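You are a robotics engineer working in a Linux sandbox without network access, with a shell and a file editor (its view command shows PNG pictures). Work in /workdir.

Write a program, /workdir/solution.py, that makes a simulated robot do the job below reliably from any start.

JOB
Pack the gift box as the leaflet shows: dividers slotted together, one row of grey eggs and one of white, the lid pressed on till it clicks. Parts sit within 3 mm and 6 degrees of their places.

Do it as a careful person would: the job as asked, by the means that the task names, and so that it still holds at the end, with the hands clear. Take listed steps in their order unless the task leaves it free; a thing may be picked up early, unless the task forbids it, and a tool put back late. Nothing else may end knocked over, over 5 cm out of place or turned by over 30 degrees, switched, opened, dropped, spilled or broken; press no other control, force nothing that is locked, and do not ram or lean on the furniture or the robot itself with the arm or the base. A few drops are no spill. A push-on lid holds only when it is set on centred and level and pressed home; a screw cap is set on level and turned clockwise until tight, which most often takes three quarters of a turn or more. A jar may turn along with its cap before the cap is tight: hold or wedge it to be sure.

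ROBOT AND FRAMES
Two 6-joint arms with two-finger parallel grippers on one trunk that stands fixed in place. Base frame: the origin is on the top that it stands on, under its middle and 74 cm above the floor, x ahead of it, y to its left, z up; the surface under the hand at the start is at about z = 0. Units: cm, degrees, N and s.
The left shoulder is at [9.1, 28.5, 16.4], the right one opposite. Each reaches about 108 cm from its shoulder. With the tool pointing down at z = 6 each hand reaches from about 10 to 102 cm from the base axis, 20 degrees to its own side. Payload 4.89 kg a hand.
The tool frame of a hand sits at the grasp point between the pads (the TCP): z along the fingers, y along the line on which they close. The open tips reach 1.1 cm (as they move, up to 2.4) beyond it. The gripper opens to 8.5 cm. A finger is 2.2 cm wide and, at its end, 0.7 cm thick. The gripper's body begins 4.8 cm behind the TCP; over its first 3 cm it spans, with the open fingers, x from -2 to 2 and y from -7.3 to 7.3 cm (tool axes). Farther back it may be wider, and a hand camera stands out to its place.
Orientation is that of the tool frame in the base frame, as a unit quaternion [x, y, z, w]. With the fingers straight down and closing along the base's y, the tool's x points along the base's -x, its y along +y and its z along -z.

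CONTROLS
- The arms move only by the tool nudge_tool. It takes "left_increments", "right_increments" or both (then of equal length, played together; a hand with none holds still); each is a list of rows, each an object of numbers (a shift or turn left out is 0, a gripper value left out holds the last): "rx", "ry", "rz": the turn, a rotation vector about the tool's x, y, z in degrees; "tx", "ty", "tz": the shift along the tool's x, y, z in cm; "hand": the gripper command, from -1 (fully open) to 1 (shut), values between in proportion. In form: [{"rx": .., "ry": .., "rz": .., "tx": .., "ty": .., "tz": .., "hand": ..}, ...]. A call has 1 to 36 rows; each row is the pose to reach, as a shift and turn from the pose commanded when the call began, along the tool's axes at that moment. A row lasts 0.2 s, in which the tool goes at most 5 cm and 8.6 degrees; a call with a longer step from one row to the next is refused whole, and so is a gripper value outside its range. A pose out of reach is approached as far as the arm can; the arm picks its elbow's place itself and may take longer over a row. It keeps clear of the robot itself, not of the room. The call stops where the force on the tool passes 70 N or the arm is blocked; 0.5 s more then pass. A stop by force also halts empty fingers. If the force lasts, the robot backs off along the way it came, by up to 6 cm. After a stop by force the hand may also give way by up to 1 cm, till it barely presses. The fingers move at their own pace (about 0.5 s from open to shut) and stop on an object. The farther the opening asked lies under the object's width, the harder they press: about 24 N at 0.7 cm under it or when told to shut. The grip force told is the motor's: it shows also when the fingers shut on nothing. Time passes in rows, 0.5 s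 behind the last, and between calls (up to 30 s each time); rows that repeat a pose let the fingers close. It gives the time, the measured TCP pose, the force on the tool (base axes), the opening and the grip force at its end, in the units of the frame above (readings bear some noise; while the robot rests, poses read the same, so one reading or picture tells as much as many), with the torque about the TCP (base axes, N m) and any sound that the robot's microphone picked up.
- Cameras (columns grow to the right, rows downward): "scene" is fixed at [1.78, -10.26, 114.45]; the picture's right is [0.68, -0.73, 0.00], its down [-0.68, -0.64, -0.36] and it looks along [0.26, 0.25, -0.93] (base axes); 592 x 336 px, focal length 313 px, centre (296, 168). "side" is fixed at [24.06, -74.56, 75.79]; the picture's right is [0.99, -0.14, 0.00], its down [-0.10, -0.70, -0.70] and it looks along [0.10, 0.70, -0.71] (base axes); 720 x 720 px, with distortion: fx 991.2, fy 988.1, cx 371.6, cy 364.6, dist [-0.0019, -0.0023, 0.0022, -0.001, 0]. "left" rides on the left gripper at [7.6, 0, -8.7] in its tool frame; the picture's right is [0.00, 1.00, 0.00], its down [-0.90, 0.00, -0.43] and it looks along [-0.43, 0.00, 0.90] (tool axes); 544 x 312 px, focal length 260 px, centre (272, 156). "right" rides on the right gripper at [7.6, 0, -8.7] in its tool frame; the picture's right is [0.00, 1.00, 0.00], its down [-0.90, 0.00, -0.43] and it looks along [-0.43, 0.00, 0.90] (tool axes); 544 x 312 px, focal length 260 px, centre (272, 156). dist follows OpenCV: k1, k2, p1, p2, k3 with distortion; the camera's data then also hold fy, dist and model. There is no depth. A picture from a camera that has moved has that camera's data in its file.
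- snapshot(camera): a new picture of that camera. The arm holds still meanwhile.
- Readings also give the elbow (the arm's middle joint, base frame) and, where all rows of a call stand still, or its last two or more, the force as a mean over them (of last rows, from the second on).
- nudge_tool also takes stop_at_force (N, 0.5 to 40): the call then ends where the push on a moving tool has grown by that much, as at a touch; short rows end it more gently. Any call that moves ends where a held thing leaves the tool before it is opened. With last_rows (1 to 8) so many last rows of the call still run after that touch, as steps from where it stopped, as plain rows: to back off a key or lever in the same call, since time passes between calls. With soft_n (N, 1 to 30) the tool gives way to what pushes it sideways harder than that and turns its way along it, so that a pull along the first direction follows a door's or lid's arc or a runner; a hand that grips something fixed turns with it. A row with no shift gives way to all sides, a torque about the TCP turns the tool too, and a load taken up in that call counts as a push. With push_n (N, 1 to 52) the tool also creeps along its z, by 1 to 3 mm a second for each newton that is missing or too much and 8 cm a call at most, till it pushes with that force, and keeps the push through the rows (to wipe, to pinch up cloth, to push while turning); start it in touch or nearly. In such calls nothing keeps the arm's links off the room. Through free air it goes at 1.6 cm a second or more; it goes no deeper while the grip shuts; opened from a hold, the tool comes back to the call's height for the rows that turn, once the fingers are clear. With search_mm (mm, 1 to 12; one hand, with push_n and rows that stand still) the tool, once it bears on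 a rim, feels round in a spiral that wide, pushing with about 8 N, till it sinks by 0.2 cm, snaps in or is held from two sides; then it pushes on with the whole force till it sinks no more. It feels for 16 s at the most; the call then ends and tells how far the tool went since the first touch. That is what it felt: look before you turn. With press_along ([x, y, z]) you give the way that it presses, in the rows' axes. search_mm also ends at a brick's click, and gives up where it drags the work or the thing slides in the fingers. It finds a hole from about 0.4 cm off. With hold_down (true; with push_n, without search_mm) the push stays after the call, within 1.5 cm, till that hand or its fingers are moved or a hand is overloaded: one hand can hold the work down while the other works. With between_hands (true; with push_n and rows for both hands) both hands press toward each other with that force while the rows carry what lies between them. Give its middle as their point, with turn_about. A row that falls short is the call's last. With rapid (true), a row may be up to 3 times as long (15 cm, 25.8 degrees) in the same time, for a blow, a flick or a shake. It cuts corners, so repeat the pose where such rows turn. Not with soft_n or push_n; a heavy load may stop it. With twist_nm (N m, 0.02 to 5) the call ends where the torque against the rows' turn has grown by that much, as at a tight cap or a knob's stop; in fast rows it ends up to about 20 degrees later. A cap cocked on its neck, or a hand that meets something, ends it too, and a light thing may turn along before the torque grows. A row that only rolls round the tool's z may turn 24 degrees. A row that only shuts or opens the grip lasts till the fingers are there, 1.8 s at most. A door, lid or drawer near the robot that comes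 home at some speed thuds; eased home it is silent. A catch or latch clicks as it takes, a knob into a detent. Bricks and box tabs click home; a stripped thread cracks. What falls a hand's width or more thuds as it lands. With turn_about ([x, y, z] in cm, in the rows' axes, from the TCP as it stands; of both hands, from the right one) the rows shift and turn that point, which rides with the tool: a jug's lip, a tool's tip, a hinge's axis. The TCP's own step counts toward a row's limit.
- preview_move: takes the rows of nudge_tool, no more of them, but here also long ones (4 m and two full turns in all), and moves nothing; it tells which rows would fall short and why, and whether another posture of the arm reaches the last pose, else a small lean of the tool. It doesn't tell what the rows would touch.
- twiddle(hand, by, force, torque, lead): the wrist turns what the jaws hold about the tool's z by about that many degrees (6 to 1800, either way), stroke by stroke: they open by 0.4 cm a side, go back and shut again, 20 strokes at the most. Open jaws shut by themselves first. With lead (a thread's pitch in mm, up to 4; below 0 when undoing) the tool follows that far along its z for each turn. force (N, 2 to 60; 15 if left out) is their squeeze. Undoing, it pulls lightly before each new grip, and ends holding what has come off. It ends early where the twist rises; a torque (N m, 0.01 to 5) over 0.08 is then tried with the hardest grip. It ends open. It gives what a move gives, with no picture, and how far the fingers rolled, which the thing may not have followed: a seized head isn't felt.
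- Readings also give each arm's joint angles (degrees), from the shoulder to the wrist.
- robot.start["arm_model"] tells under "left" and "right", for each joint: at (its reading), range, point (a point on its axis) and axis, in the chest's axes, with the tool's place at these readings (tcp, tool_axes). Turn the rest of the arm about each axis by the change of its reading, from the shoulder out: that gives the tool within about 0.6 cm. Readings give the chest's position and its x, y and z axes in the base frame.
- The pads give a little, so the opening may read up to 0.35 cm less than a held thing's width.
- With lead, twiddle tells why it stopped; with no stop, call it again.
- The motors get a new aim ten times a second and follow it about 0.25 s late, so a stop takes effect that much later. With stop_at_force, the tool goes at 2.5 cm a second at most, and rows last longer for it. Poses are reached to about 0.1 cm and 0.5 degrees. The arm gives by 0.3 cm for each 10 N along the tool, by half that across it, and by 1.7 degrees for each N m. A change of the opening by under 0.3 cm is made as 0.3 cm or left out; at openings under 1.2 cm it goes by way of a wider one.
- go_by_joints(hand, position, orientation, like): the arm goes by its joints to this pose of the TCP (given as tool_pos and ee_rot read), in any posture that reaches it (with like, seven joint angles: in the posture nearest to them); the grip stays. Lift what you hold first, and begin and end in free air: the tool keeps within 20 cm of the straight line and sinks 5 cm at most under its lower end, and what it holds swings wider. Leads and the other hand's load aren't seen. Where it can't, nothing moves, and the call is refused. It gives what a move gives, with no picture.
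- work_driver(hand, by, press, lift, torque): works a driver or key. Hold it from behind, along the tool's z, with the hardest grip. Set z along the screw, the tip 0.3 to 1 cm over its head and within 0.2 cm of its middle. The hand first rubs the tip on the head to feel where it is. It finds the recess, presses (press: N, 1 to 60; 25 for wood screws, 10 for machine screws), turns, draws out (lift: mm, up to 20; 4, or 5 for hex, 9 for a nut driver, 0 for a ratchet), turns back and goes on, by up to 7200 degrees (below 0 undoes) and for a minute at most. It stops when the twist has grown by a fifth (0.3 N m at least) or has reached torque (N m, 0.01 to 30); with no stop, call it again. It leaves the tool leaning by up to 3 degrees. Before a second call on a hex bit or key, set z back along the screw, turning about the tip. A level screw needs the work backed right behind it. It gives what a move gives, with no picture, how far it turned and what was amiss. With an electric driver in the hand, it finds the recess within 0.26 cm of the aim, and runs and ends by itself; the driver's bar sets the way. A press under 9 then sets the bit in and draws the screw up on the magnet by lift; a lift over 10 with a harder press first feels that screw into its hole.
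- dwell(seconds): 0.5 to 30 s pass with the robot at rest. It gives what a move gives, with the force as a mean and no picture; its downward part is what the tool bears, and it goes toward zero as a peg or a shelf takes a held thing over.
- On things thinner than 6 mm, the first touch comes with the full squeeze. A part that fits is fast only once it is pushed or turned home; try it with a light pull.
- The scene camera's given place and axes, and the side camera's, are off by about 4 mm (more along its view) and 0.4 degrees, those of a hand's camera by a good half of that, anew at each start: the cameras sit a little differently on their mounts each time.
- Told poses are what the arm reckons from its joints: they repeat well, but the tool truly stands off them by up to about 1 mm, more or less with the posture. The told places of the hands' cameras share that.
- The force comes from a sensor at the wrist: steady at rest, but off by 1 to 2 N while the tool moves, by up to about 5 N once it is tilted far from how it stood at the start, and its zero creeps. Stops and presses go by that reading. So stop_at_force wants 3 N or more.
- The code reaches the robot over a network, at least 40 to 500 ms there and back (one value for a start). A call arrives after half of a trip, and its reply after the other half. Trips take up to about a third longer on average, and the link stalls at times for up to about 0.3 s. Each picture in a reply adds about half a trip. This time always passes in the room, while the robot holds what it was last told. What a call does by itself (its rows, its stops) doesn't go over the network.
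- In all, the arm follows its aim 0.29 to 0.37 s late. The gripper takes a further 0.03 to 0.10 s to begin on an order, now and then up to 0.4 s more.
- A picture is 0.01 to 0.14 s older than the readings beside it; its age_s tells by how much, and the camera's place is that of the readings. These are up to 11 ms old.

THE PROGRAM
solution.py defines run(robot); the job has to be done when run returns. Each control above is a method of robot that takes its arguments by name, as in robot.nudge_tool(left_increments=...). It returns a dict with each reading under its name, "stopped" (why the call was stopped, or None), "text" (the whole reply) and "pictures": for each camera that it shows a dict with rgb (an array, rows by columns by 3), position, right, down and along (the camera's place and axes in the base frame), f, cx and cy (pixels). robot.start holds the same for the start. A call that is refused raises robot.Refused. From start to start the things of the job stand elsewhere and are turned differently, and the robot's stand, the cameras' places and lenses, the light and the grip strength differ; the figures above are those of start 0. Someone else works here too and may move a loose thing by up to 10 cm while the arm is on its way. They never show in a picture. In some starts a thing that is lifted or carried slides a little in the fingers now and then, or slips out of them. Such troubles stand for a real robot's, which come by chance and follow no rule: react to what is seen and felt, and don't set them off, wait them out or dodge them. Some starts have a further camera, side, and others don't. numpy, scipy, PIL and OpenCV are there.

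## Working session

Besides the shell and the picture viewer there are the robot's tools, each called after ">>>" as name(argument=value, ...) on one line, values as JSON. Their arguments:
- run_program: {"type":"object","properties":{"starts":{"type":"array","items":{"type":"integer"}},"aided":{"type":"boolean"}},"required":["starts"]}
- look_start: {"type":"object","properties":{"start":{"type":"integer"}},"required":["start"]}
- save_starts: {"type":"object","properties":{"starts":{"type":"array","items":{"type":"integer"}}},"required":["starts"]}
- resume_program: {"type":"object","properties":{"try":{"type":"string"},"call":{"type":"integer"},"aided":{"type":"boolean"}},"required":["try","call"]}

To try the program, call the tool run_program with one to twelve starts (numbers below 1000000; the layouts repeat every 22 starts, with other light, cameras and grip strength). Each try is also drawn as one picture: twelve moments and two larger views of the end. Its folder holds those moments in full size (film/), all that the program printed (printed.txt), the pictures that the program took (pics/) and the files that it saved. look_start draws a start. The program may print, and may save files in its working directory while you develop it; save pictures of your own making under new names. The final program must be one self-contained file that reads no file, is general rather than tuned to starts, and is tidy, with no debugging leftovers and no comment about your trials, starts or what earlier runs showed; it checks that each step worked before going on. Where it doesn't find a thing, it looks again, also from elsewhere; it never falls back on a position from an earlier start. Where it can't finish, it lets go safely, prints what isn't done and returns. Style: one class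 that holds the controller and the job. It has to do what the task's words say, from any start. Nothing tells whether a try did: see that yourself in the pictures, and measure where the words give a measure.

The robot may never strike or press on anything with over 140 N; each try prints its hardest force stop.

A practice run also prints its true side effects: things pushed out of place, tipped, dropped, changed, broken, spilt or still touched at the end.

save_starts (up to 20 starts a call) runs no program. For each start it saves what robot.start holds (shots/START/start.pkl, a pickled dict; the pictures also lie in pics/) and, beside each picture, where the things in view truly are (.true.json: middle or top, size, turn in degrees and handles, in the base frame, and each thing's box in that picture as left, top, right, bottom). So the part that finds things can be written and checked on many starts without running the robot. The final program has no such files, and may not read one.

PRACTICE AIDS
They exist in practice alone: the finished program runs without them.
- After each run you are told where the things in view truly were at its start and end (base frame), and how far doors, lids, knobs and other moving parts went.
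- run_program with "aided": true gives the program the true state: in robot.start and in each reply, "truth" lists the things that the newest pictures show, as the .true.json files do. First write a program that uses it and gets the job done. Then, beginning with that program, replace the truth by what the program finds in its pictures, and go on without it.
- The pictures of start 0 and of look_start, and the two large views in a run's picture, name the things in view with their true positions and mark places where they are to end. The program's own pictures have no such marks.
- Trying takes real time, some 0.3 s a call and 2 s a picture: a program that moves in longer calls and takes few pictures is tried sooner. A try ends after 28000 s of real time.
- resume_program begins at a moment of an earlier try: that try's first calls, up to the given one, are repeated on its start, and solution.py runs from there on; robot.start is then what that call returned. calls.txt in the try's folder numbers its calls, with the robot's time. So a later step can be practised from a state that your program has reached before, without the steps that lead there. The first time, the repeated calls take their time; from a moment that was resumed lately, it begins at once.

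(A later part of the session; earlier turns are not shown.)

```bash
cd /workdir; sed -n 1,420p solution.py
```

```text
"""Packs the gift box: long divider, two short dividers, a grey and a white row of eggs, lid.

Lengths are in cm, angles in degrees. A pose is (x, y, z, yaw, pitch, roll). A hand's frame
has x pointing away from its camera, y along the closing line and z up the wrist, so the pose
of a hand that points straight down has no pitch and no roll.
"""
from itertools import product
from types import SimpleNamespace

import cv2
import numpy as np
from scipy.spatial.transform import Rotation

HANDS = ('right', 'left')
OTHER = {'right': 'left', 'left': 'right'}
OUTWARD = {'right': -1, 'left': 1}
TO_TOOL = np.array([-1.0, 1.0, -1.0])       # hand axes to the robot's tool axes, and back
WIDEST = 8.5

# The arm as chains of spheres: radius and count for base, shoulder, upper arm, elbow,
# forearm, three wrist links, jaws and camera; then height, width and radius along a finger.
CHAINS = ((6.5, 4), (6, 4), (5, 8), (6.5, 4), (3.8, 10), (4, 4), (4, 4), (4, 5), (2.6, 3), (2.5, 2))
FINGER = np.array([(0.45, -0.65, 0.45), (0.45, 0, 0.45), (0.45, 0.65, 0.45), (1.5, -0.45, 0.7),
                   (1.5, 0.45, 0.7), (2.8, 0, 1.1), (4.5, 0, 1.5)])
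RADII = np.r_[[r for r, n in CHAINS for _ in range(n)], FINGER[:, 2], FINGER[:, 2]]
TRUNK, FOREARM, WRIST, JAWS, FINGERS = 14, 20, 34, 43, 48   # where these parts begin or end
FOLDS = ((slice(WRIST, None), slice(TRUNK), 3.4),           # parts of an arm that can meet, and their margin
         (slice(JAWS, None), slice(FOREARM, WRIST - 4), 2))
MARGINS = np.array([0.5, 4, 1, 2.5])        # kept on the way, as the arm cuts corners: see Packer.route

# Obstacles are rounded blocks: pose, half size and rounding.
ROOM = (((0, 0, 2, 0, 0, 0), (0, 0, 3), 6.3),               # camera post: foot, plate, pole
        ((-2, 0, 8.6, 0, 0, 0), (9, 2.7, 1.1), 2.0),
        ((-11, 0, 54, 0, -13.8, 0), (0, 0, 46), 4.5),
        ((125, 0, 0, 0, 0, 0), (50, 200, 200), 0),          # all beyond the work top
        ((0, 117, 0, 0, 0, 0), (200, 50, 28), 0),
        ((0, -117, 0, 0, 0, 0), (200, 50, 28), 0))
UNSEEN = ((75, 0, 0, 0, 0, 0), (30, 200, 27), 0)            # kept out of until the leaflet is found
TOP = ((0, 0, -50.6, 0, 0, 0), (200, 200, 50), 0)
BLOCKS = {'box': [*[((x, 0, 1.67, 0, 0, 0), (0.2, 5.4, 1.67), 0) for x in (-9.5, 9.5)],
                  *[((0, y, 1.67, 0, 0, 0), (9.7, 0.2, 1.67), 0) for y in (-5.25, 5.25)]],
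          'lid': [((0, 0, 1.95, 0, 0, 0), (9.9, 5.65, 1.95), 0)],
          'stand': [((0, 0, 0.5, 0, 0, 0), (4, 6, 0.5), 0),
                    *[((0, y, 1, 0, 0, 0), (4, 0.6, 0.9), 0) for y in (-4.2, 0, 4.2)]],
          'long': [((0, 0, 0, 0, 0, 0), (9.25, 0.15, 1.4), 0)],
          'short': [((0, 0, 0, 0, 0, 0), (5, 0.15, 1.4), 0)],
          'grey': [((0, 0, 0, 0, 0, 0), (0.5, 0, 0), 2.25)],
          'white': [((0, 0, 0, 0, 0, 0), (0.5, 0, 0), 2.25)],
          'leaflet': [((16.1, 0, 8.5, 0, -54, 0), (16.4, 21, 8), 1.5)]}
FREE_HEIGHT = 6.5                           # nothing loose on the top stands higher


def matrix(pose):
    """The 4 x 4 frame of a pose, or those of an array of poses."""
    pose = np.asarray(pose, float)
    turns = Rotation.from_euler('ZYX', pose[..., 3:].reshape(-1, 3), degrees=True)
    frame = np.zeros(pose.shape[:-1] + (4, 4))
    frame[..., :3, :3] = turns.as_matrix().reshape(pose.shape[:-1] + (3, 3))
    frame[..., :3, 3] = pose[..., :3]
    frame[..., 3, 3] = 1
    return frame


def pose_of(frame):
    turns = Rotation.from_matrix(frame[..., :3, :3].reshape(-1, 3, 3))
    angles = turns.as_euler('ZYX', degrees=True).reshape(frame.shape[:-2] + (3,))
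    return np.concatenate([frame[..., :3, 3], angles], -1)


def compose(outer, inner):
    """The pose in the base frame of what has the pose inner in the frame outer."""
    return pose_of(matrix(outer) @ matrix(inner))


def relative(outer, pose):
    """The pose as seen from the frame outer."""
    return pose_of(np.linalg.inv(matrix(outer)) @ matrix(pose))


def twist(step):
    """The frame of a small shift and turn, the turn given as a rotation vector in radians."""
    frame = np.eye(4)
    frame[:3, :3], frame[:3, 3] = Rotation.from_rotvec(step[3:]).as_matrix(), step[:3]
    return frame


def lattice(xs, ys, zs):
    return np.array([(x, y, z) for x in xs for y in ys for z in zs], float)


def carry(frame, points):
    return points @ np.swapaxes(frame[..., :3, :3], -1, -2) + frame[..., None, :3, 3]


def raised(pose, height):
    return np.asarray(pose, float) + (0, 0, height, 0, 0, 0)


def backed(pose, distance):
    """A hand's pose drawn back along its fingers."""
    return compose(pose, (0, 0, distance, 0, 0, 0))


def inverse(pose):
    return relative(pose, np.zeros(6))


def apart(first, second):
    return np.linalg.norm(first[:3] - second[:3])


def unit(vectors):
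    return vectors / (np.linalg.norm(vectors, axis=-1, keepdims=True) + 1e-12)


def wrap(angle, period=360):
    return (angle + period / 2) % period - period / 2


def facing(pose, model):
    """Of a pose and the same one turned end for end, the one that heads as a model does."""
    return pose if abs(wrap(pose[3] - model[3])) < 90 else compose(pose, HALF_TURN)


def tip_length(opening):
    """How far the fingertips reach beyond the TCP at an opening."""
    return np.sqrt(5.75 ** 2 - (opening / 2 - 0.55) ** 2) - 3.3


def sphere_gaps(centres, radii, others, other_radii):
    """The least gap between two sets of spheres, for each pose."""
    squares = ((centres ** 2).sum(-1)[..., None] + (others ** 2).sum(-1)[..., None, :]
               - 2 * centres @ np.swapaxes(others, -1, -2))
    return (np.sqrt(np.abs(squares)) - radii[:, None] - other_radii).min((-1, -2))


def block_gaps(centres, radii, blocks):
    """The least gap between a set of spheres and some rounded blocks, for each pose."""
    least = np.full(centres.shape[:-2], np.inf)
    for pose, half, rounding in blocks:
        beyond = np.abs(carry(np.linalg.inv(matrix(pose)), centres)) - half
        distance = np.linalg.norm(np.maximum(beyond, 0), axis=-1) + np.minimum(beyond.max(-1), 0)
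        least = np.minimum(least, (distance - rounding - radii).min(-1))
    return least


EGGS = ('grey', 'white')
DIVIDERS = ('long', 'short')
NAMES = {'long': 'long divider', 'short': 'short divider', 'grey': 'grey egg', 'white': 'white egg',
         'lid': 'lid', 'box': 'gift box'}
HALF_TURN = (0, 0, 0, 180, 0, 0)

# The parts in the leaflet's order, with their poses in the box.
SPOTS = [('long', (0, 0, 1.8, 0, 0, 0)),
         *[('short', (x, 0, 1.8, 90, 0, 0)) for x in (-3.13, 3.13)],
         *[(kind, (x, y, 2.65, 0, 0, 0)) for kind, y in zip(EGGS, (2.62, -2.62)) for x in (-6.26, 6.26, 0)],
         ('lid', (0, 0, 2.0, 0, 0, 0))]
HOLDS = {'long': (-1.9, 2.35, 0.3), 'short': (2.3, 2.35, 0.3), 'lid': (0, 7.1, 1.6)}   # TCP x and z, width
EDGE_HOLDS = {'long': {4.4: 10, 6.3: 10, 8: 12},            # how far out a lying divider is pinched, and the cost
              'short': {3.4: 10, 4.5: 11, 5.3: 14}}
SLOTS = {'long': lattice((-3.13, 3.13), [0], (0.4, 0.7, 1)), 'short': lattice([0], [0], (-0.4, -0.7, -1))}
HOVER = 10.0                                # how far a hand waits from what it is to take
RIM = 3.55                                  # fingertips stay above this when they set an egg down
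UPRIGHT = 0.94                              # least cosine of the lean of a divider that stands
SUNK = 2.2                                  # below this height a standing divider may be hidden

AREA = (-10, 62, 62)                        # least and greatest x and greatest |y| of loose things
BEHIND = 14                                 # how much farther back a missing thing is sought
VIEWS = (('right', 42, -12), ('right', 22, -20), ('right', 38, -40),
         ('left', 45, 25), ('left', 22, 12), ('left', 30, 48), ('left', 2, 16))
EGG = np.array([2.73, 2.23, 2.23])          # half axes
CIRCLE = np.array([(np.cos(a), np.sin(a), 0) for a in np.linspace(0, 2 * np.pi, 48, endpoint=False)])
RESTING = {'box': 0, 'lid': 0, 'leaflet': 0, 'long': 2.4, 'short': 2.4}     # height of each thing's frame

# The coloured blocks of each thing (middle and half size), and points on and beside its colour.
SHAPES = {'box': (((0, 0, 1.02), (9.85, 5.58, 1.02)), ((0, 0, 2.67), (9.49, 5.25, 0.64))),
          'lid': (((0, 0, 5.65), (3.9, 0.73, 0.47)), *[((x, 0, 4.5), (0.4, 0.73, 0.68)) for x in (-3.5, 3.5)]),
          'long': (((0, 0, 0), (9.25, 0.15, 1.4)),),
          'short': (((0, 0, 0), (5, 0.15, 1.4)),)}
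PROBES = {'box': (np.r_[lattice(np.linspace(-9.2, 9.2, 9), (-5, 5), [3]), lattice((-9.2, 9.2), (-2.6, 2.6), [3])],
                  np.r_[lattice(np.linspace(-9, 9, 5), (-7.3, 7.3), [1.7]),
                        lattice((-11.5, 11.5), (-4, 0, 4), [1.7])]),
          'lid': (np.r_[lattice(np.linspace(-3.6, 3.6, 5), (-0.5, 0.5), [6]),
                        lattice((-7.7, -6, 6, 7.7), (-0.9, 0.9), [3.85])],
                  np.r_[lattice(np.linspace(-7, 7, 5), (-3.3, 3.3), [4.3]), lattice((-9.3, 9.3), (-1, 1), [3.85])]),
          'long': (lattice(np.linspace(-8.9, 8.9, 8), [0], (-1.1, 0, 1.1)),
                   np.r_[lattice((-10, 10), [0], (-1, 0, 1)), lattice((-7, 0, 7), [0], (-2, 2))]),
          'short': (lattice(np.linspace(-4.6, 4.6, 6), [0], (-1.1, 0, 1.1)),
                    np.r_[lattice((-5.7, 5.7), [0], (-1, 0, 1)), lattice((-4, 0, 4), [0], (-2, 2))]),
          'leaflet': (np.r_[lattice((0.4, 1), np.linspace(-20, 20, 9), [1]),
                            *[lattice([s], (-20.3, 20.3), [1.38 * s]) for s in (3, 6, 9, 12)]],
                      np.r_[lattice([-0.8], np.linspace(-20, 20, 9), [0]),
                            *[lattice([s], (-22.3, 22.3), [1.38 * s]) for s in (1, 3, 6)]])}

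# How far each figure of a pose may be off: of a thing not yet found, one that lies somewhere,
# one that is held and one that has been placed.
UNKNOWN = {'leaflet': (3, 3, 0, 4, 0, 0), 'box': (4, 4, 0, 90, 0, 0), 'lid': (4, 4, 1, 90, 4, 4),
           **dict.fromkeys(DIVIDERS, (2, 2, 1.2, 90, 15, 60)), **dict.fromkeys(EGGS, (0.6, 0.6, 0.2, 90, 0, 0))}
LYING = {'box': (0.5, 0.5, 0, 2, 0, 0), 'lid': (0.6, 0.6, 0.1, 3, 0.5, 0.5),
         **dict.fromkeys(DIVIDERS, (0, 0.4, 0.05, 3, 0.3, 1)), **dict.fromkeys(EGGS, (0.6, 0.6, 0, 90, 0, 0))}
HELD = {'lid': (0.4, 0.15, 0.5, 1.5, 3, 1.5),
        **dict.fromkeys(DIVIDERS, (0.5, 0.15, 0.7, 1, 4, 1.5)), **dict.fromkeys(EGGS, (0.4, 0.4, 0.7, 12, 0, 0))}
PLACED = {'lid': (0.4, 0.4, 0.4, 3, 2, 2), **dict.fromkeys(DIVIDERS, (0.3, 0.3, 0.5, 3, 3, 1)),
          **dict.fromkeys(EGGS, (0.4, 0.4, 0.4, 30, 0, 0))}
TIED = (0.15, 0.15, 0, 0.5, 0, 0)           # the box, from one hand's camera to the other's
SLOPING = (0.5, 0.5, 0.2, 60, 25, 0)        # an egg that may have one end up
FALLEN = (0.4, 0.4, 0.4, 3, 3, 10)          # a divider or the lid that may lie any way

# The least share of its outline that has to be met for a thing to count as seen.
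SUPPORT = {'box': 0.35, 'lid': 0.5, **dict.fromkeys(DIVIDERS, 0.45), **dict.fromkeys(EGGS, 0.6)}


class Packer:
    """Controls the robot and does the job."""

    def __init__(self, robot):
        self.robot = robot
        self.reading = robot.start
        chest = np.array(robot.start['chest position'])
        self.base = {hand: chest + robot.start['arm_model'][hand]['point'][0] for hand in HANDS}
        self.mount = {}
        for hand in HANDS:
            shot, camera = robot.start['pictures'][hand], np.eye(4)
            camera[:3] = np.transpose([shot[key] for key in ('right', 'down', 'along', 'position')])
            self.mount[hand] = matrix(relative(self.pose(hand), pose_of(camera)))
        self.tint = dict.fromkeys(HANDS, np.array([0.05, 0, -0.2]))
        self.uncalibrated = list(HANDS)
        self.surveys = 0
        self.random = np.random.default_rng(0)
        self.caution = 0.0                  # more room to keep between the arms
        self.active = HANDS[0]
        self.load = dict.fromkeys(HANDS)    # kind, width, pose in the hand and origin of what is held
        self.clicked = False
        self.leaflet = None
        self.box = None
        self.stand = []                     # the dividers' stand, once it is known
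        self.things = []                    # the loose parts, each a kind and a pose
        self.packed = set()                 # the entries of SPOTS that are filled
        self.failed = []                    # hand and pose of grasps that came to nothing
        self.jams = 0                       # how often a part would not go into the spot at hand

    # ------------------------------------------------------------------ moving

    def pose(self, hand):
        frame = np.eye(4)
        frame[:3, :3] = Rotation.from_quat(self.reading[hand + '_ee_rot']).as_matrix() * TO_TOOL
        frame[:3, 3] = self.reading[hand + '_tool_pos']
        return pose_of(frame)

    def opening(self, hand):
        return self.reading[hand + '_opening']

    def nudge(self, hand, rows, **options):
        self.reading = self.robot.nudge_tool(**{hand + '_increments': rows}, **options)
        self.clicked |= any(word in self.reading.get('heard', '') for word in ('snap', 'click'))
        return self.reading['stopped']

    def set_grip(self, hand, opening):
        self.nudge(hand, [{'hand': 1 - 2 * opening / WIDEST}])

    def rows(self, hand, path):
        """Rows that take the hand from where it is through the poses of a path."""
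        steps = np.linalg.inv(matrix(self.pose(hand))) @ matrix(path)
        turns = Rotation.from_matrix(steps[:, :3, :3]).as_rotvec(degrees=True)
        values = np.c_[steps[:, :3, 3] * TO_TOOL, turns * TO_TOOL]
        return [dict(zip(('tx', 'ty', 'tz', 'rx', 'ry', 'rz'), row)) for row in values.tolist()]

    @staticmethod
    def path(corners, step=4.0):
        """Poses a row apart along straight lines through the corners, without the first."""
        legs = []
        for start, end in zip(corners, corners[1:]):
            way = end - start
            count = int(max(np.linalg.norm(way[:3]) / step, np.abs(way[3:]).sum() / 8)) + 1
            legs.append(start + way * np.arange(1, count + 1)[:, None] / count)
        return np.concatenate(legs)

    def follow(self, hand, path, **options):
        """Moves along a path and comes to rest; tells whether the force stopped it."""
        while len(path):
            turned = np.cumsum(np.abs(np.diff(path[:, 3:], axis=0, prepend=path[:1, 3:])).sum(1))
            count = min(34, int((turned < 160).sum()))
            rows = self.rows(hand, path[:count])
            stopped = self.nudge(hand, rows + rows[-1:] * 2, **options)
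            if self.load[hand] and self.opening(hand) < self.load[hand].width / 2:
                lost, self.load[hand] = self.load[hand], None
                raise RuntimeError(f'the {NAMES[lost.kind]} slipped out of the {hand} hand')
            if stopped:
                return True
            if np.linalg.norm(self.pose(hand)[:3] - path[count - 1, :3]) > 2.5:
                self.caution = min(self.caution + 0.7, 2.8)
                raise RuntimeError(f'the {hand} arm fell short')
            path = path[count:]
        return False

    def straight(self, hand, goal, step=2.0, **options):
        start = self.pose(hand)
        goal = np.r_[goal[:3], start[3] + wrap(goal[3] - start[3]), goal[4:]]
        return self.follow(hand, self.path([start, goal], step), **options)

    def rise(self, hand, height, step=2.0, **options):
        return self.straight(hand, raised(self.pose(hand), height), step, **options)

    def withdraw(self, hand, distance):
        """Draws a hand up; where its arm has no room for that, it goes back along its fingers."""
        start = self.pose(hand)
        paths = [self.path([start, raised(start, up), raised(backed(start, distance - up), up)], 2)
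                 for up in (distance, 3, 0)]
        room = [self.own_room(hand, path, self.opening(hand), self.load[hand]).min() for path in paths]
        self.follow(hand, paths[np.argmax(np.minimum(room, 1))])

    # ---------------------------------------------------------------- planning

    def arm(self, hand, poses, opening=WIDEST):
        """Sphere centres of an arm for poses of its hand, whether its joints allow each
        pose, and the bearing of its first joint."""
        frames = matrix(np.atleast_2d(poses))
        ahead, across, up, tcp = frames[:, :3].transpose(2, 0, 1)
        base = self.base[hand] + 0 * tcp
        wrist = tcp + 24.2 * up
        offset = wrist - base
        reach = np.hypot(offset[:, 0], offset[:, 1])
        bearing = (np.arctan2(offset[:, 1], offset[:, 0])
                   + OUTWARD[hand] * np.arcsin(13.4 / np.maximum(reach, 13.4)))
        out = np.c_[np.cos(bearing), np.sin(bearing), 0 * bearing]
        vertical = np.array([0, 0, 1.0])
        left = np.cross(vertical, out)
        inward = -OUTWARD[hand] * left
        link = unit(np.cross(left, up))
        bend = wrist - 10 * link
        far, high = ((bend - base) * out).sum(1), (bend - base)[:, 2]
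        fold = np.arccos(np.clip((far ** 2 + high ** 2 - 42.5 ** 2 - 39.2 ** 2) / (2 * 42.5 * 39.2), -1, 1))
        lean = np.arctan2(far, high) - np.arctan2(39.2 * np.sin(fold), 42.5 + 39.2 * np.cos(fold))
        elbow = base + 42.5 * (np.sin(lean)[:, None] * out + np.cos(lean)[:, None] * vertical)
        spin = np.arctan2((np.cross(link, ahead) * up).sum(1), (link * ahead).sum(1))
        bearing, fold, spin = np.degrees([bearing, fold, spin])
        allowed = (reach > 16) & (fold > 14) & (fold < 158) & (np.abs(bearing) < 167) & (np.abs(spin) < 171)
        knuckle = (2.9 + opening / 4) * across
        ends = ((base - 16.4 * vertical, base + 2 * vertical), (base, base + 15 * inward),
                (base + 13.8 * inward, elbow + 13.8 * inward), (elbow + 14 * inward, elbow + 2 * inward),
                (elbow + 0.7 * inward, bend - 12.7 * inward), (bend - 12.7 * inward, bend),
                (bend - 2 * link, wrist), (wrist + 2 * up, tcp + 10 * up),
                (tcp + 6.3 * up - knuckle, tcp + 6.3 * up + knuckle),
                (tcp + 11 * up - 4 * ahead, tcp + 10 * up - 8 * ahead))
        parts = [np.linspace(a, b, count, axis=1) for (a, b), (_, count) in zip(ends, CHAINS)]
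        for side in (-1, 1):
            finger = np.c_[FINGER[:, 1], side * (opening / 2 + FINGER[:, 2]), FINGER[:, 0] - tip_length(opening)]
            parts.append(carry(frames, finger))
        return np.concatenate(parts, 1), allowed, bearing

    def spheres(self, hand, poses, opening, load):
        """As arm, with the spheres of a load (its kind and its pose in the hand) and the radii."""
        centres, allowed, _ = self.arm(hand, poses, opening)
        if load is None:
            return centres, RADII, allowed
        middle, half, rounding = BLOCKS[load.kind][0]
        radius = half[2] + rounding
        spans = [np.linspace(-1, 1, int(h / radius) + 2) * max(h + rounding - radius, 0) for h in half[:2]]
        grid = np.unique([(x, y, middle[2]) for x in spans[0] for y in spans[1]], axis=0)
        points = carry(matrix(np.atleast_2d(poses)) @ matrix(load.grip), grid)
        return np.concatenate([centres, points], 1), np.r_[RADII, [radius] * len(grid)], allowed

    @staticmethod
    def blocks(things):
        return [(compose(t.pose, middle), half, rounding) for t in things for middle, half, rounding in BLOCKS[t.kind]]

    def own_gaps(self, hand, poses, opening, load, floor):
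        """For each pose, the room to spare between an arm and itself, what stands fixed and a floor."""
        centres, radii, allowed = self.spheres(hand, poses, opening, load)
        fixed = [*ROOM, *(self.blocks([self.leaflet]) if self.leaflet else [UNSEEN])]
        folds = [sphere_gaps(centres[:, outer], radii[outer], centres[:, inner], radii[inner]) - margin
                 for outer, inner, margin in FOLDS]
        return np.array([np.where(allowed, np.min(folds, 0), -99),
                         block_gaps(centres[:, TRUNK:], radii[TRUNK:], fixed),
                         (centres[:, TRUNK:, 2] - radii[TRUNK:]).min(1) - floor])

    def own_room(self, hand, poses, opening, load=None, floor=-9.0):
        return self.own_gaps(hand, poses, opening, load, floor).min(0)

    def shared_room(self, hand, poses, opening, load, other_pose):
        """The room to spare between an arm and the other arm, for each pose."""
        other = OTHER[hand]
        centres, radii, _ = self.spheres(hand, poses, opening, load)
        others, other_radii, _ = self.spheres(other, other_pose, self.opening(other), self.load[other])
        return sphere_gaps(centres[:, 8:], radii[8:], others, other_radii) - 3.2 - self.caution

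    def rests(self, hand):
        """High poses in which an arm can wait, the usual one first."""
        bearings = OUTWARD[hand] * np.array([50, 80, 110, 140, 164, 15])
        frames = np.array([(*self.base[hand][:2], 40, bearing, 0, 0) for bearing in bearings])
        return compose(frames, (42, -13.4 * OUTWARD[hand], 0, 0, 0, 0))

    def route(self, hand, goal, other_pose):
        """A free path from the hand's pose to a goal, or None. The corners of the ways tried are
        given by distance and bearing from the arm's base, so that long legs swing about it."""
        def cartesian(corners):
            place = corners[:, 0] * np.exp(1j * np.radians(corners[:, 1]))
            return np.c_[self.base[hand][:2] + np.c_[place.real, place.imag], corners[:, 2:]]

        def unwound(corners):
            bearing = self.arm(hand, cartesian(corners))[2]
            return np.c_[corners[:, :3], bearing + wrap(corners[:, 3] - bearing), corners[:, 4:]]

        def gaps(poses):
            state = self.opening(hand), self.load[hand]
            return np.c_[self.own_gaps(hand, poses, *state, FREE_HEIGHT).T,
                         self.shared_room(hand, poses, *state, other_pose)]

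        def free(path, share):
            """Whether a path keeps a share of the margins, which may be less near a tight end."""
            distances = np.linalg.norm(path[:, None, :3] - poses[:, :3], axis=2)
            near_ends = (at_ends + 0.25 * share * distances[..., None]).min(1)
            return (gaps(path) >= np.minimum(near_ends, share * MARGINS)).all()

        poses = np.array([self.pose(hand), goal])
        at_ends, low = np.maximum(gaps(poses), -7) - 0.4, poses[:, 2].min()
        x, y = (poses[:, :2] - self.base[hand][:2]).T
        start, end = ends = unwound(np.c_[np.hypot(x, y), np.degrees(np.arctan2(y, x)), poses[:, 2:]])
        noise = np.random.default_rng(0).normal(size=(400, 6)) * np.linspace(0.1, 1.5, 400)[:, None]
        vias = ends.mean(0) + noise * (20, 25, 10, 70, 10, 0)
```

>>> run_program(starts=[100,101,102,103,104,105], aided=false)

```text
start 100: the program ran to its end; ended at 1343 s after 558 calls; force stops 0; side effects: none; picture: runs/025_start100/film.png
truly, at the start (base frame, cm): gift box middle [29.3, 10.9, 1.7], turned 152.0 degrees; long divider middle [48.0, -15.7, 2.4], turned -88.0 degrees; short divider middle [39.6, -16.0, 2.4], turned -88.0 degrees; short divider middle [43.8, -15.9, 2.4], turned -88.0 degrees; grey duck egg middle [44.6, 42.7, 2.3], turned -90.0 degrees; grey duck egg middle [47.1, 23.7, 2.3], turned 86.0 degrees; grey duck egg middle [21.5, 32.9, 2.3], turned 130.0 degrees; white duck egg middle [29.5, 54.3, 2.3], turned 160.0 degrees; white duck egg middle [47.5, 35.6, 2.3], turned 6.0 degrees; white duck egg middle [48.7, 2.1, 2.3], turned 172.0 degrees; clear lid middle [20.3, -17.8, 3.1], turned -135.0 degrees; leaflet middle [64.4, 12.6, 13.3], turned -90.0 degrees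; egg flat middle [32.2, 37.0, 0.6], turned -90.0 degrees; divider stand middle [43.8, -15.9, 1.0], turned -88.0 degrees
truly, at the end (base frame, cm): gift box middle [29.5, 10.7, 1.7], turned 153.0 degrees; long divider middle [29.6, 10.8, 1.8], turned -27.0 degrees; short divider middle [32.3, 9.3, 1.8], turned -117.0 degrees; short divider middle [26.8, 12.2, 1.8], turned -115.0 degrees; grey duck egg middle [28.3, 8.3, 2.7], turned -27.0 degrees; grey duck egg middle [33.7, 5.6, 2.7], turned 154.0 degrees; grey duck egg middle [22.8, 11.2, 2.7], turned 153.0 degrees; white duck egg middle [30.7, 13.0, 2.7], turned 149.0 degrees; white duck egg middle [25.3, 16.0, 2.7], turned -28.0 degrees; white duck egg middle [36.2, 10.3, 2.7], turned 152.0 degrees; clear lid middle [29.5, 10.7, 5.1], turned -27.0 degrees; divider stand middle [43.8, -15.9, 1.0], turned -88.0 degrees; egg flat middle [32.2, 37.0, 0.6], turned -90.0 degrees; leaflet middle [64.4, 12.6, 13.3], turned -90.0 degrees

start 101: the program ran to its end; ended at 1375 s after 503 calls; force stops 0; side effects: none; picture: runs/025_start101/film.png
truly, at the start (base frame, cm): gift box middle [27.3, 5.1, 1.7], turned -88.0 degrees; long divider middle [45.0, -19.5, 2.4], turned -107.0 degrees; short divider middle [36.9, -17.0, 2.4], turned -107.0 degrees; short divider middle [40.9, -18.2, 2.4], turned -107.0 degrees; grey duck egg middle [39.2, 39.4, 2.7], turned 19.0 degrees; grey duck egg middle [38.5, 13.8, 2.3], turned 74.0 degrees; grey duck egg middle [13.3, 19.1, 2.3], turned -40.0 degrees; white duck egg middle [18.8, 27.4, 2.3], turned -180.0 degrees; white duck egg middle [41.9, 19.6, 2.3], turned -25.0 degrees; white duck egg middle [42.2, 5.9, 2.3], turned 165.0 degrees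; clear lid middle [12.3, -21.3, 3.1], turned -88.0 degrees; leaflet middle [63.7, 9.3, 13.3], turned -91.0 degrees; divider stand middle [40.9, -18.2, 1.0], turned -107.0 degrees; egg flat middle [36.2, 37.5, 0.6], turned -72.0 degrees
truly, at the end (base frame, cm): gift box middle [27.2, 5.4, 1.7], turned -88.0 degrees; long divider middle [27.2, 5.4, 1.8], turned -88.0 degrees; short divider middle [27.3, 2.2, 1.8], turned -178.0 degrees; short divider middle [27.1, 8.5, 1.8], turned -178.0 degrees; grey duck egg middle [29.9, 5.6, 2.7], turned 92.0 degrees; grey duck egg middle [29.6, 11.7, 2.7], turned 92.0 degrees; grey duck egg middle [30.2, -0.9, 2.7], turned -92.0 degrees; white duck egg middle [24.8, -0.9, 2.7], turned 92.0 degrees; white duck egg middle [24.3, 11.4, 2.7], turned -88.0 degrees; white duck egg middle [24.5, 5.3, 2.7], turned 91.0 degrees; clear lid middle [27.2, 5.4, 5.1], turned -88.0 degrees; divider stand middle [40.9, -18.2, 1.0], turned -107.0 degrees; leaflet middle [63.7, 9.3, 13.3], turned -91.0 degrees; egg flat middle [36.2, 37.5, 0.6], turned -72.0 degrees; purple lollipop middle [39.3, 96.0, 5.1], turned -90.0 degrees; orange lollipop middle [34.5, 96.0, 5.1], turned -90.0 degrees

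start 102: the program ran to its end; ended at 1522 s after 551 calls; force stops 0; side effects: none; picture: runs/025_start102/film.png
truly, at the start (base frame, cm): gift box middle [34.7, 2.3, 1.7], turned 102.0 degrees; long divider middle [47.5, -20.4, 2.4], turned -76.0 degrees; short divider middle [39.3, -22.4, 2.4], turned -76.0 degrees; short divider middle [43.4, -21.4, 2.4], turned -76.0 degrees; grey duck egg middle [43.2, 27.8, 2.3], turned -112.0 degrees; grey duck egg middle [15.3, 6.5, 2.3], turned 175.0 degrees; grey duck egg middle [45.5, 40.5, 2.3], turned 51.0 degrees; white duck egg middle [13.0, 29.6, 2.3], turned 96.0 degrees; white duck egg middle [20.5, 16.0, 2.3], turned 95.0 degrees; white duck egg middle [41.8, 50.2, 2.3], turned -48.0 degrees; clear lid middle [17.1, -17.0, 3.1], turned -104.0 degrees; leaflet middle [62.1, 7.9, 13.3], turned -88.0 degrees; egg flat middle [32.2, 32.0, 0.6], turned -90.0 degrees; divider stand middle [43.4, -21.4, 1.0], turned -76.0 degrees
truly, at the end (base frame, cm): gift box middle [35.0, 2.3, 1.7], turned 101.0 degrees; long divider middle [35.1, 2.4, 1.8], turned -79.0 degrees; short divider middle [34.4, 5.5, 1.8], turned 7.0 degrees; short divider middle [35.7, -0.7, 1.8], turned 11.0 degrees; grey duck egg middle [36.5, 9.0, 2.7], turned -77.0 degrees; grey duck egg middle [38.9, -3.2, 2.7], turned 101.0 degrees; grey duck egg middle [37.6, 2.8, 2.7], turned 102.0 degrees; white duck egg middle [32.5, 1.8, 2.7], turned 104.0 degrees; white duck egg middle [33.6, -4.3, 2.7], turned 99.0 degrees; white duck egg middle [31.1, 8.0, 2.7], turned -79.0 degrees; clear lid middle [35.0, 2.3, 5.1], turned -79.0 degrees; leaflet middle [62.1, 7.9, 13.3], turned -88.0 degrees; divider stand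 middle [43.4, -21.4, 1.0], turned -76.0 degrees; egg flat middle [32.2, 32.0, 0.6], turned -90.0 degrees; purple lollipop middle [39.4, 90.9, 5.1], turned -90.0 degrees; orange lollipop middle [34.6, 90.9, 5.1], turned -90.0 degrees
Setback: the short divider is no longer where it was seen.

start 103: the program ran to its end; ended at 1577 s after 579 calls; force stops 0; side effects: none; picture: runs/025_start103/film.png
truly, at the start (base frame, cm): gift box middle [32.5, -0.6, 1.7], turned -94.0 degrees; long divider middle [48.4, -24.0, 2.4], turned -90.0 degrees; short divider middle [40.0, -24.0, 2.4], turned -90.0 degrees; short divider middle [44.2, -24.0, 2.4], turned -90.0 degrees; grey duck egg middle [18.4, -6.1, 2.3], turned 82.0 degrees; grey duck egg middle [29.7, 44.4, 2.3], turned 46.0 degrees; grey duck egg middle [43.9, -0.3, 2.3], turned -57.0 degrees; white duck egg middle [45.8, 9.1, 2.3], turned -165.0 degrees; white duck egg middle [7.5, 26.7, 2.3], turned 112.0 degrees; white duck egg middle [50.0, 17.7, 2.3], turned -75.0 degrees; clear lid middle [19.9, -23.6, 3.1], turned 33.0 degrees; leaflet middle [61.7, -11.1, 13.3], turned -89.0 degrees; divider stand middle [44.2, -24.0, 1.0], turned -90.0 degrees; egg flat middle [32.2, 27.0, 0.6], turned -90.0 degrees
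truly, at the end (base frame, cm): gift box middle [32.5, -0.7, 1.7], turned -95.0 degrees; long divider middle [32.5, -0.8, 1.8], turned -95.0 degrees; short divider middle [32.2, -3.9, 1.8], turned -2.0 degrees; short divider middle [32.7, 2.4, 1.8], turned -4.0 degrees; grey duck egg middle [30.3, 5.7, 2.7], turned 87.0 degrees; grey duck egg middle [29.8, -0.4, 2.7], turned 86.0 degrees; grey duck egg middle [29.2, -6.8, 2.7], turned -93.0 degrees; white duck egg middle [34.6, -7.2, 2.7], turned -95.0 degrees; white duck egg middle [35.1, -0.8, 2.7], turned 85.0 degrees; white duck egg middle [35.6, 5.2, 2.7], turned -98.0 degrees; clear lid middle [32.5, -0.7, 5.1], turned 85.0 degrees; leaflet middle [61.7, -11.1, 13.3], turned -89.0 degrees; divider stand middle [44.2, -24.0, 1.0], turned -90.0 degrees; egg flat middle [32.2, 27.0, 0.6], turned -90.0 degrees; purple lollipop middle [39.3, 86.0, 5.1], turned -90.0 degrees; orange lollipop middle [34.5, 86.0, 5.1], turned -90.0 degrees
Setback: the short divider slipped out of the right hand.
Setback: the left arm fell short.
Setback: the left arm fell short.

start 104: the program ran to its end; ended at 1398 s after 509 calls; force stops 0; side effects: none; picture: runs/025_start104/film.png
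truly, at the start (base frame, cm): gift box middle [30.3, 5.3, 1.7], turned -89.0 degrees; long divider middle [47.4, -19.6, 2.4], turned -105.0 degrees; short divider middle [39.3, -17.4, 2.4], turned -105.0 degrees; short divider middle [43.4, -18.5, 2.4], turned -105.0 degrees; grey duck egg middle [45.4, 24.1, 2.3], turned 126.0 degrees; grey duck egg middle [42.3, 8.1, 2.3], turned -129.0 degrees; grey duck egg middle [18.8, 15.2, 2.3], turned 127.0 degrees; white duck egg middle [38.4, 54.6, 2.3], turned 150.0 degrees; white duck egg middle [47.8, 38.9, 2.3], turned -70.0 degrees; white duck egg middle [12.3, 24.6, 2.3], turned 121.0 degrees; clear lid middle [12.2, -20.3, 3.1], turned 67.0 degrees; leaflet middle [63.1, 9.0, 13.3], turned -89.0 degrees; divider stand middle [43.4, -18.5, 1.0], turned -105.0 degrees; egg flat middle [32.2, 37.0, 0.6], turned -90.0 degrees
truly, at the end (base frame, cm): gift box middle [30.3, 5.4, 1.7], turned -89.0 degrees; long divider middle [30.3, 5.4, 1.8], turned -89.0 degrees; short divider middle [30.4, 2.3, 1.8], turned -178.0 degrees; short divider middle [30.2, 8.6, 1.8], turned -179.0 degrees; grey duck egg middle [33.1, -0.8, 2.7], turned 92.0 degrees; grey duck egg middle [32.8, 11.7, 2.7], turned -88.0 degrees; grey duck egg middle [33.1, 5.5, 2.7], turned 92.0 degrees; white duck egg middle [27.7, -0.8, 2.7], turned 93.0 degrees; white duck egg middle [27.6, 5.4, 2.7], turned -88.0 degrees; white duck egg middle [27.5, 11.7, 2.7], turned 93.0 degrees; clear lid middle [30.3, 5.4, 5.1], turned 91.0 degrees; divider stand middle [43.4, -18.5, 1.0], turned -105.0 degrees; egg flat middle [32.2, 37.0, 0.6], turned -90.0 degrees; leaflet middle [63.1, 9.0, 13.3], turned -89.0 degrees

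start 105: the program ran to its end; ended at 1619 s after 631 calls; force stops 0; side effects: none; picture: runs/025_start105/film.png
truly, at the start (base frame, cm): gift box middle [40.2, 7.3, 1.7], turned 1.0 degrees; long divider middle [42.6, -13.1, 2.4], turned -88.0 degrees; short divider middle [34.2, -13.4, 2.4], turned -88.0 degrees; short divider middle [38.4, -13.2, 2.4], turned -88.0 degrees; grey duck egg middle [15.4, 21.2, 2.3], turned -157.0 degrees; grey duck egg middle [14.8, 51.5, 2.3], turned -12.0 degrees; grey duck egg middle [21.8, 30.7, 2.3], turned 143.0 degrees; white duck egg middle [21.3, 5.9, 2.3], turned -86.0 degrees; white duck egg middle [35.0, 29.3, 2.7], turned 103.0 degrees; white duck egg middle [48.5, 22.9, 2.3], turned -115.0 degrees; clear lid middle [15.0, -11.5, 3.1], turned 106.0 degrees; leaflet middle [64.1, 9.4, 13.3], turned -92.0 degrees; divider stand middle [38.4, -13.2, 1.0], turned -88.0 degrees; egg flat middle [33.0, 38.5, 0.6], turned -104.0 degrees
truly, at the end (base frame, cm): gift box middle [40.3, 7.3, 1.7], turned 1.0 degrees; long divider middle [40.3, 7.3, 1.8], turned 1.0 degrees; short divider middle [43.5, 7.3, 1.8], turned -91.0 degrees; short divider middle [37.2, 7.2, 1.8], turned -89.0 degrees; grey duck egg middle [34.0, 9.9, 2.7], turned -179.0 degrees; grey duck egg middle [40.2, 9.9, 2.7], turned 2.0 degrees; grey duck egg middle [46.4, 10.0, 2.7], turned -178.0 degrees; white duck egg middle [40.4, 4.6, 2.7], turned 2.0 degrees; white duck egg middle [34.0, 4.5, 2.7], turned -179.0 degrees; white duck egg middle [46.6, 4.8, 2.7], turned -176.0 degrees; clear lid middle [40.3, 7.3, 5.1], turned -179.0 degrees; divider stand middle [38.4, -13.3, 1.0], turned -88.0 degrees; leaflet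 middle [64.1, 9.4, 13.3], turned -92.0 degrees; egg flat middle [33.1, 38.5, 0.6], turned -104.0 degrees
```

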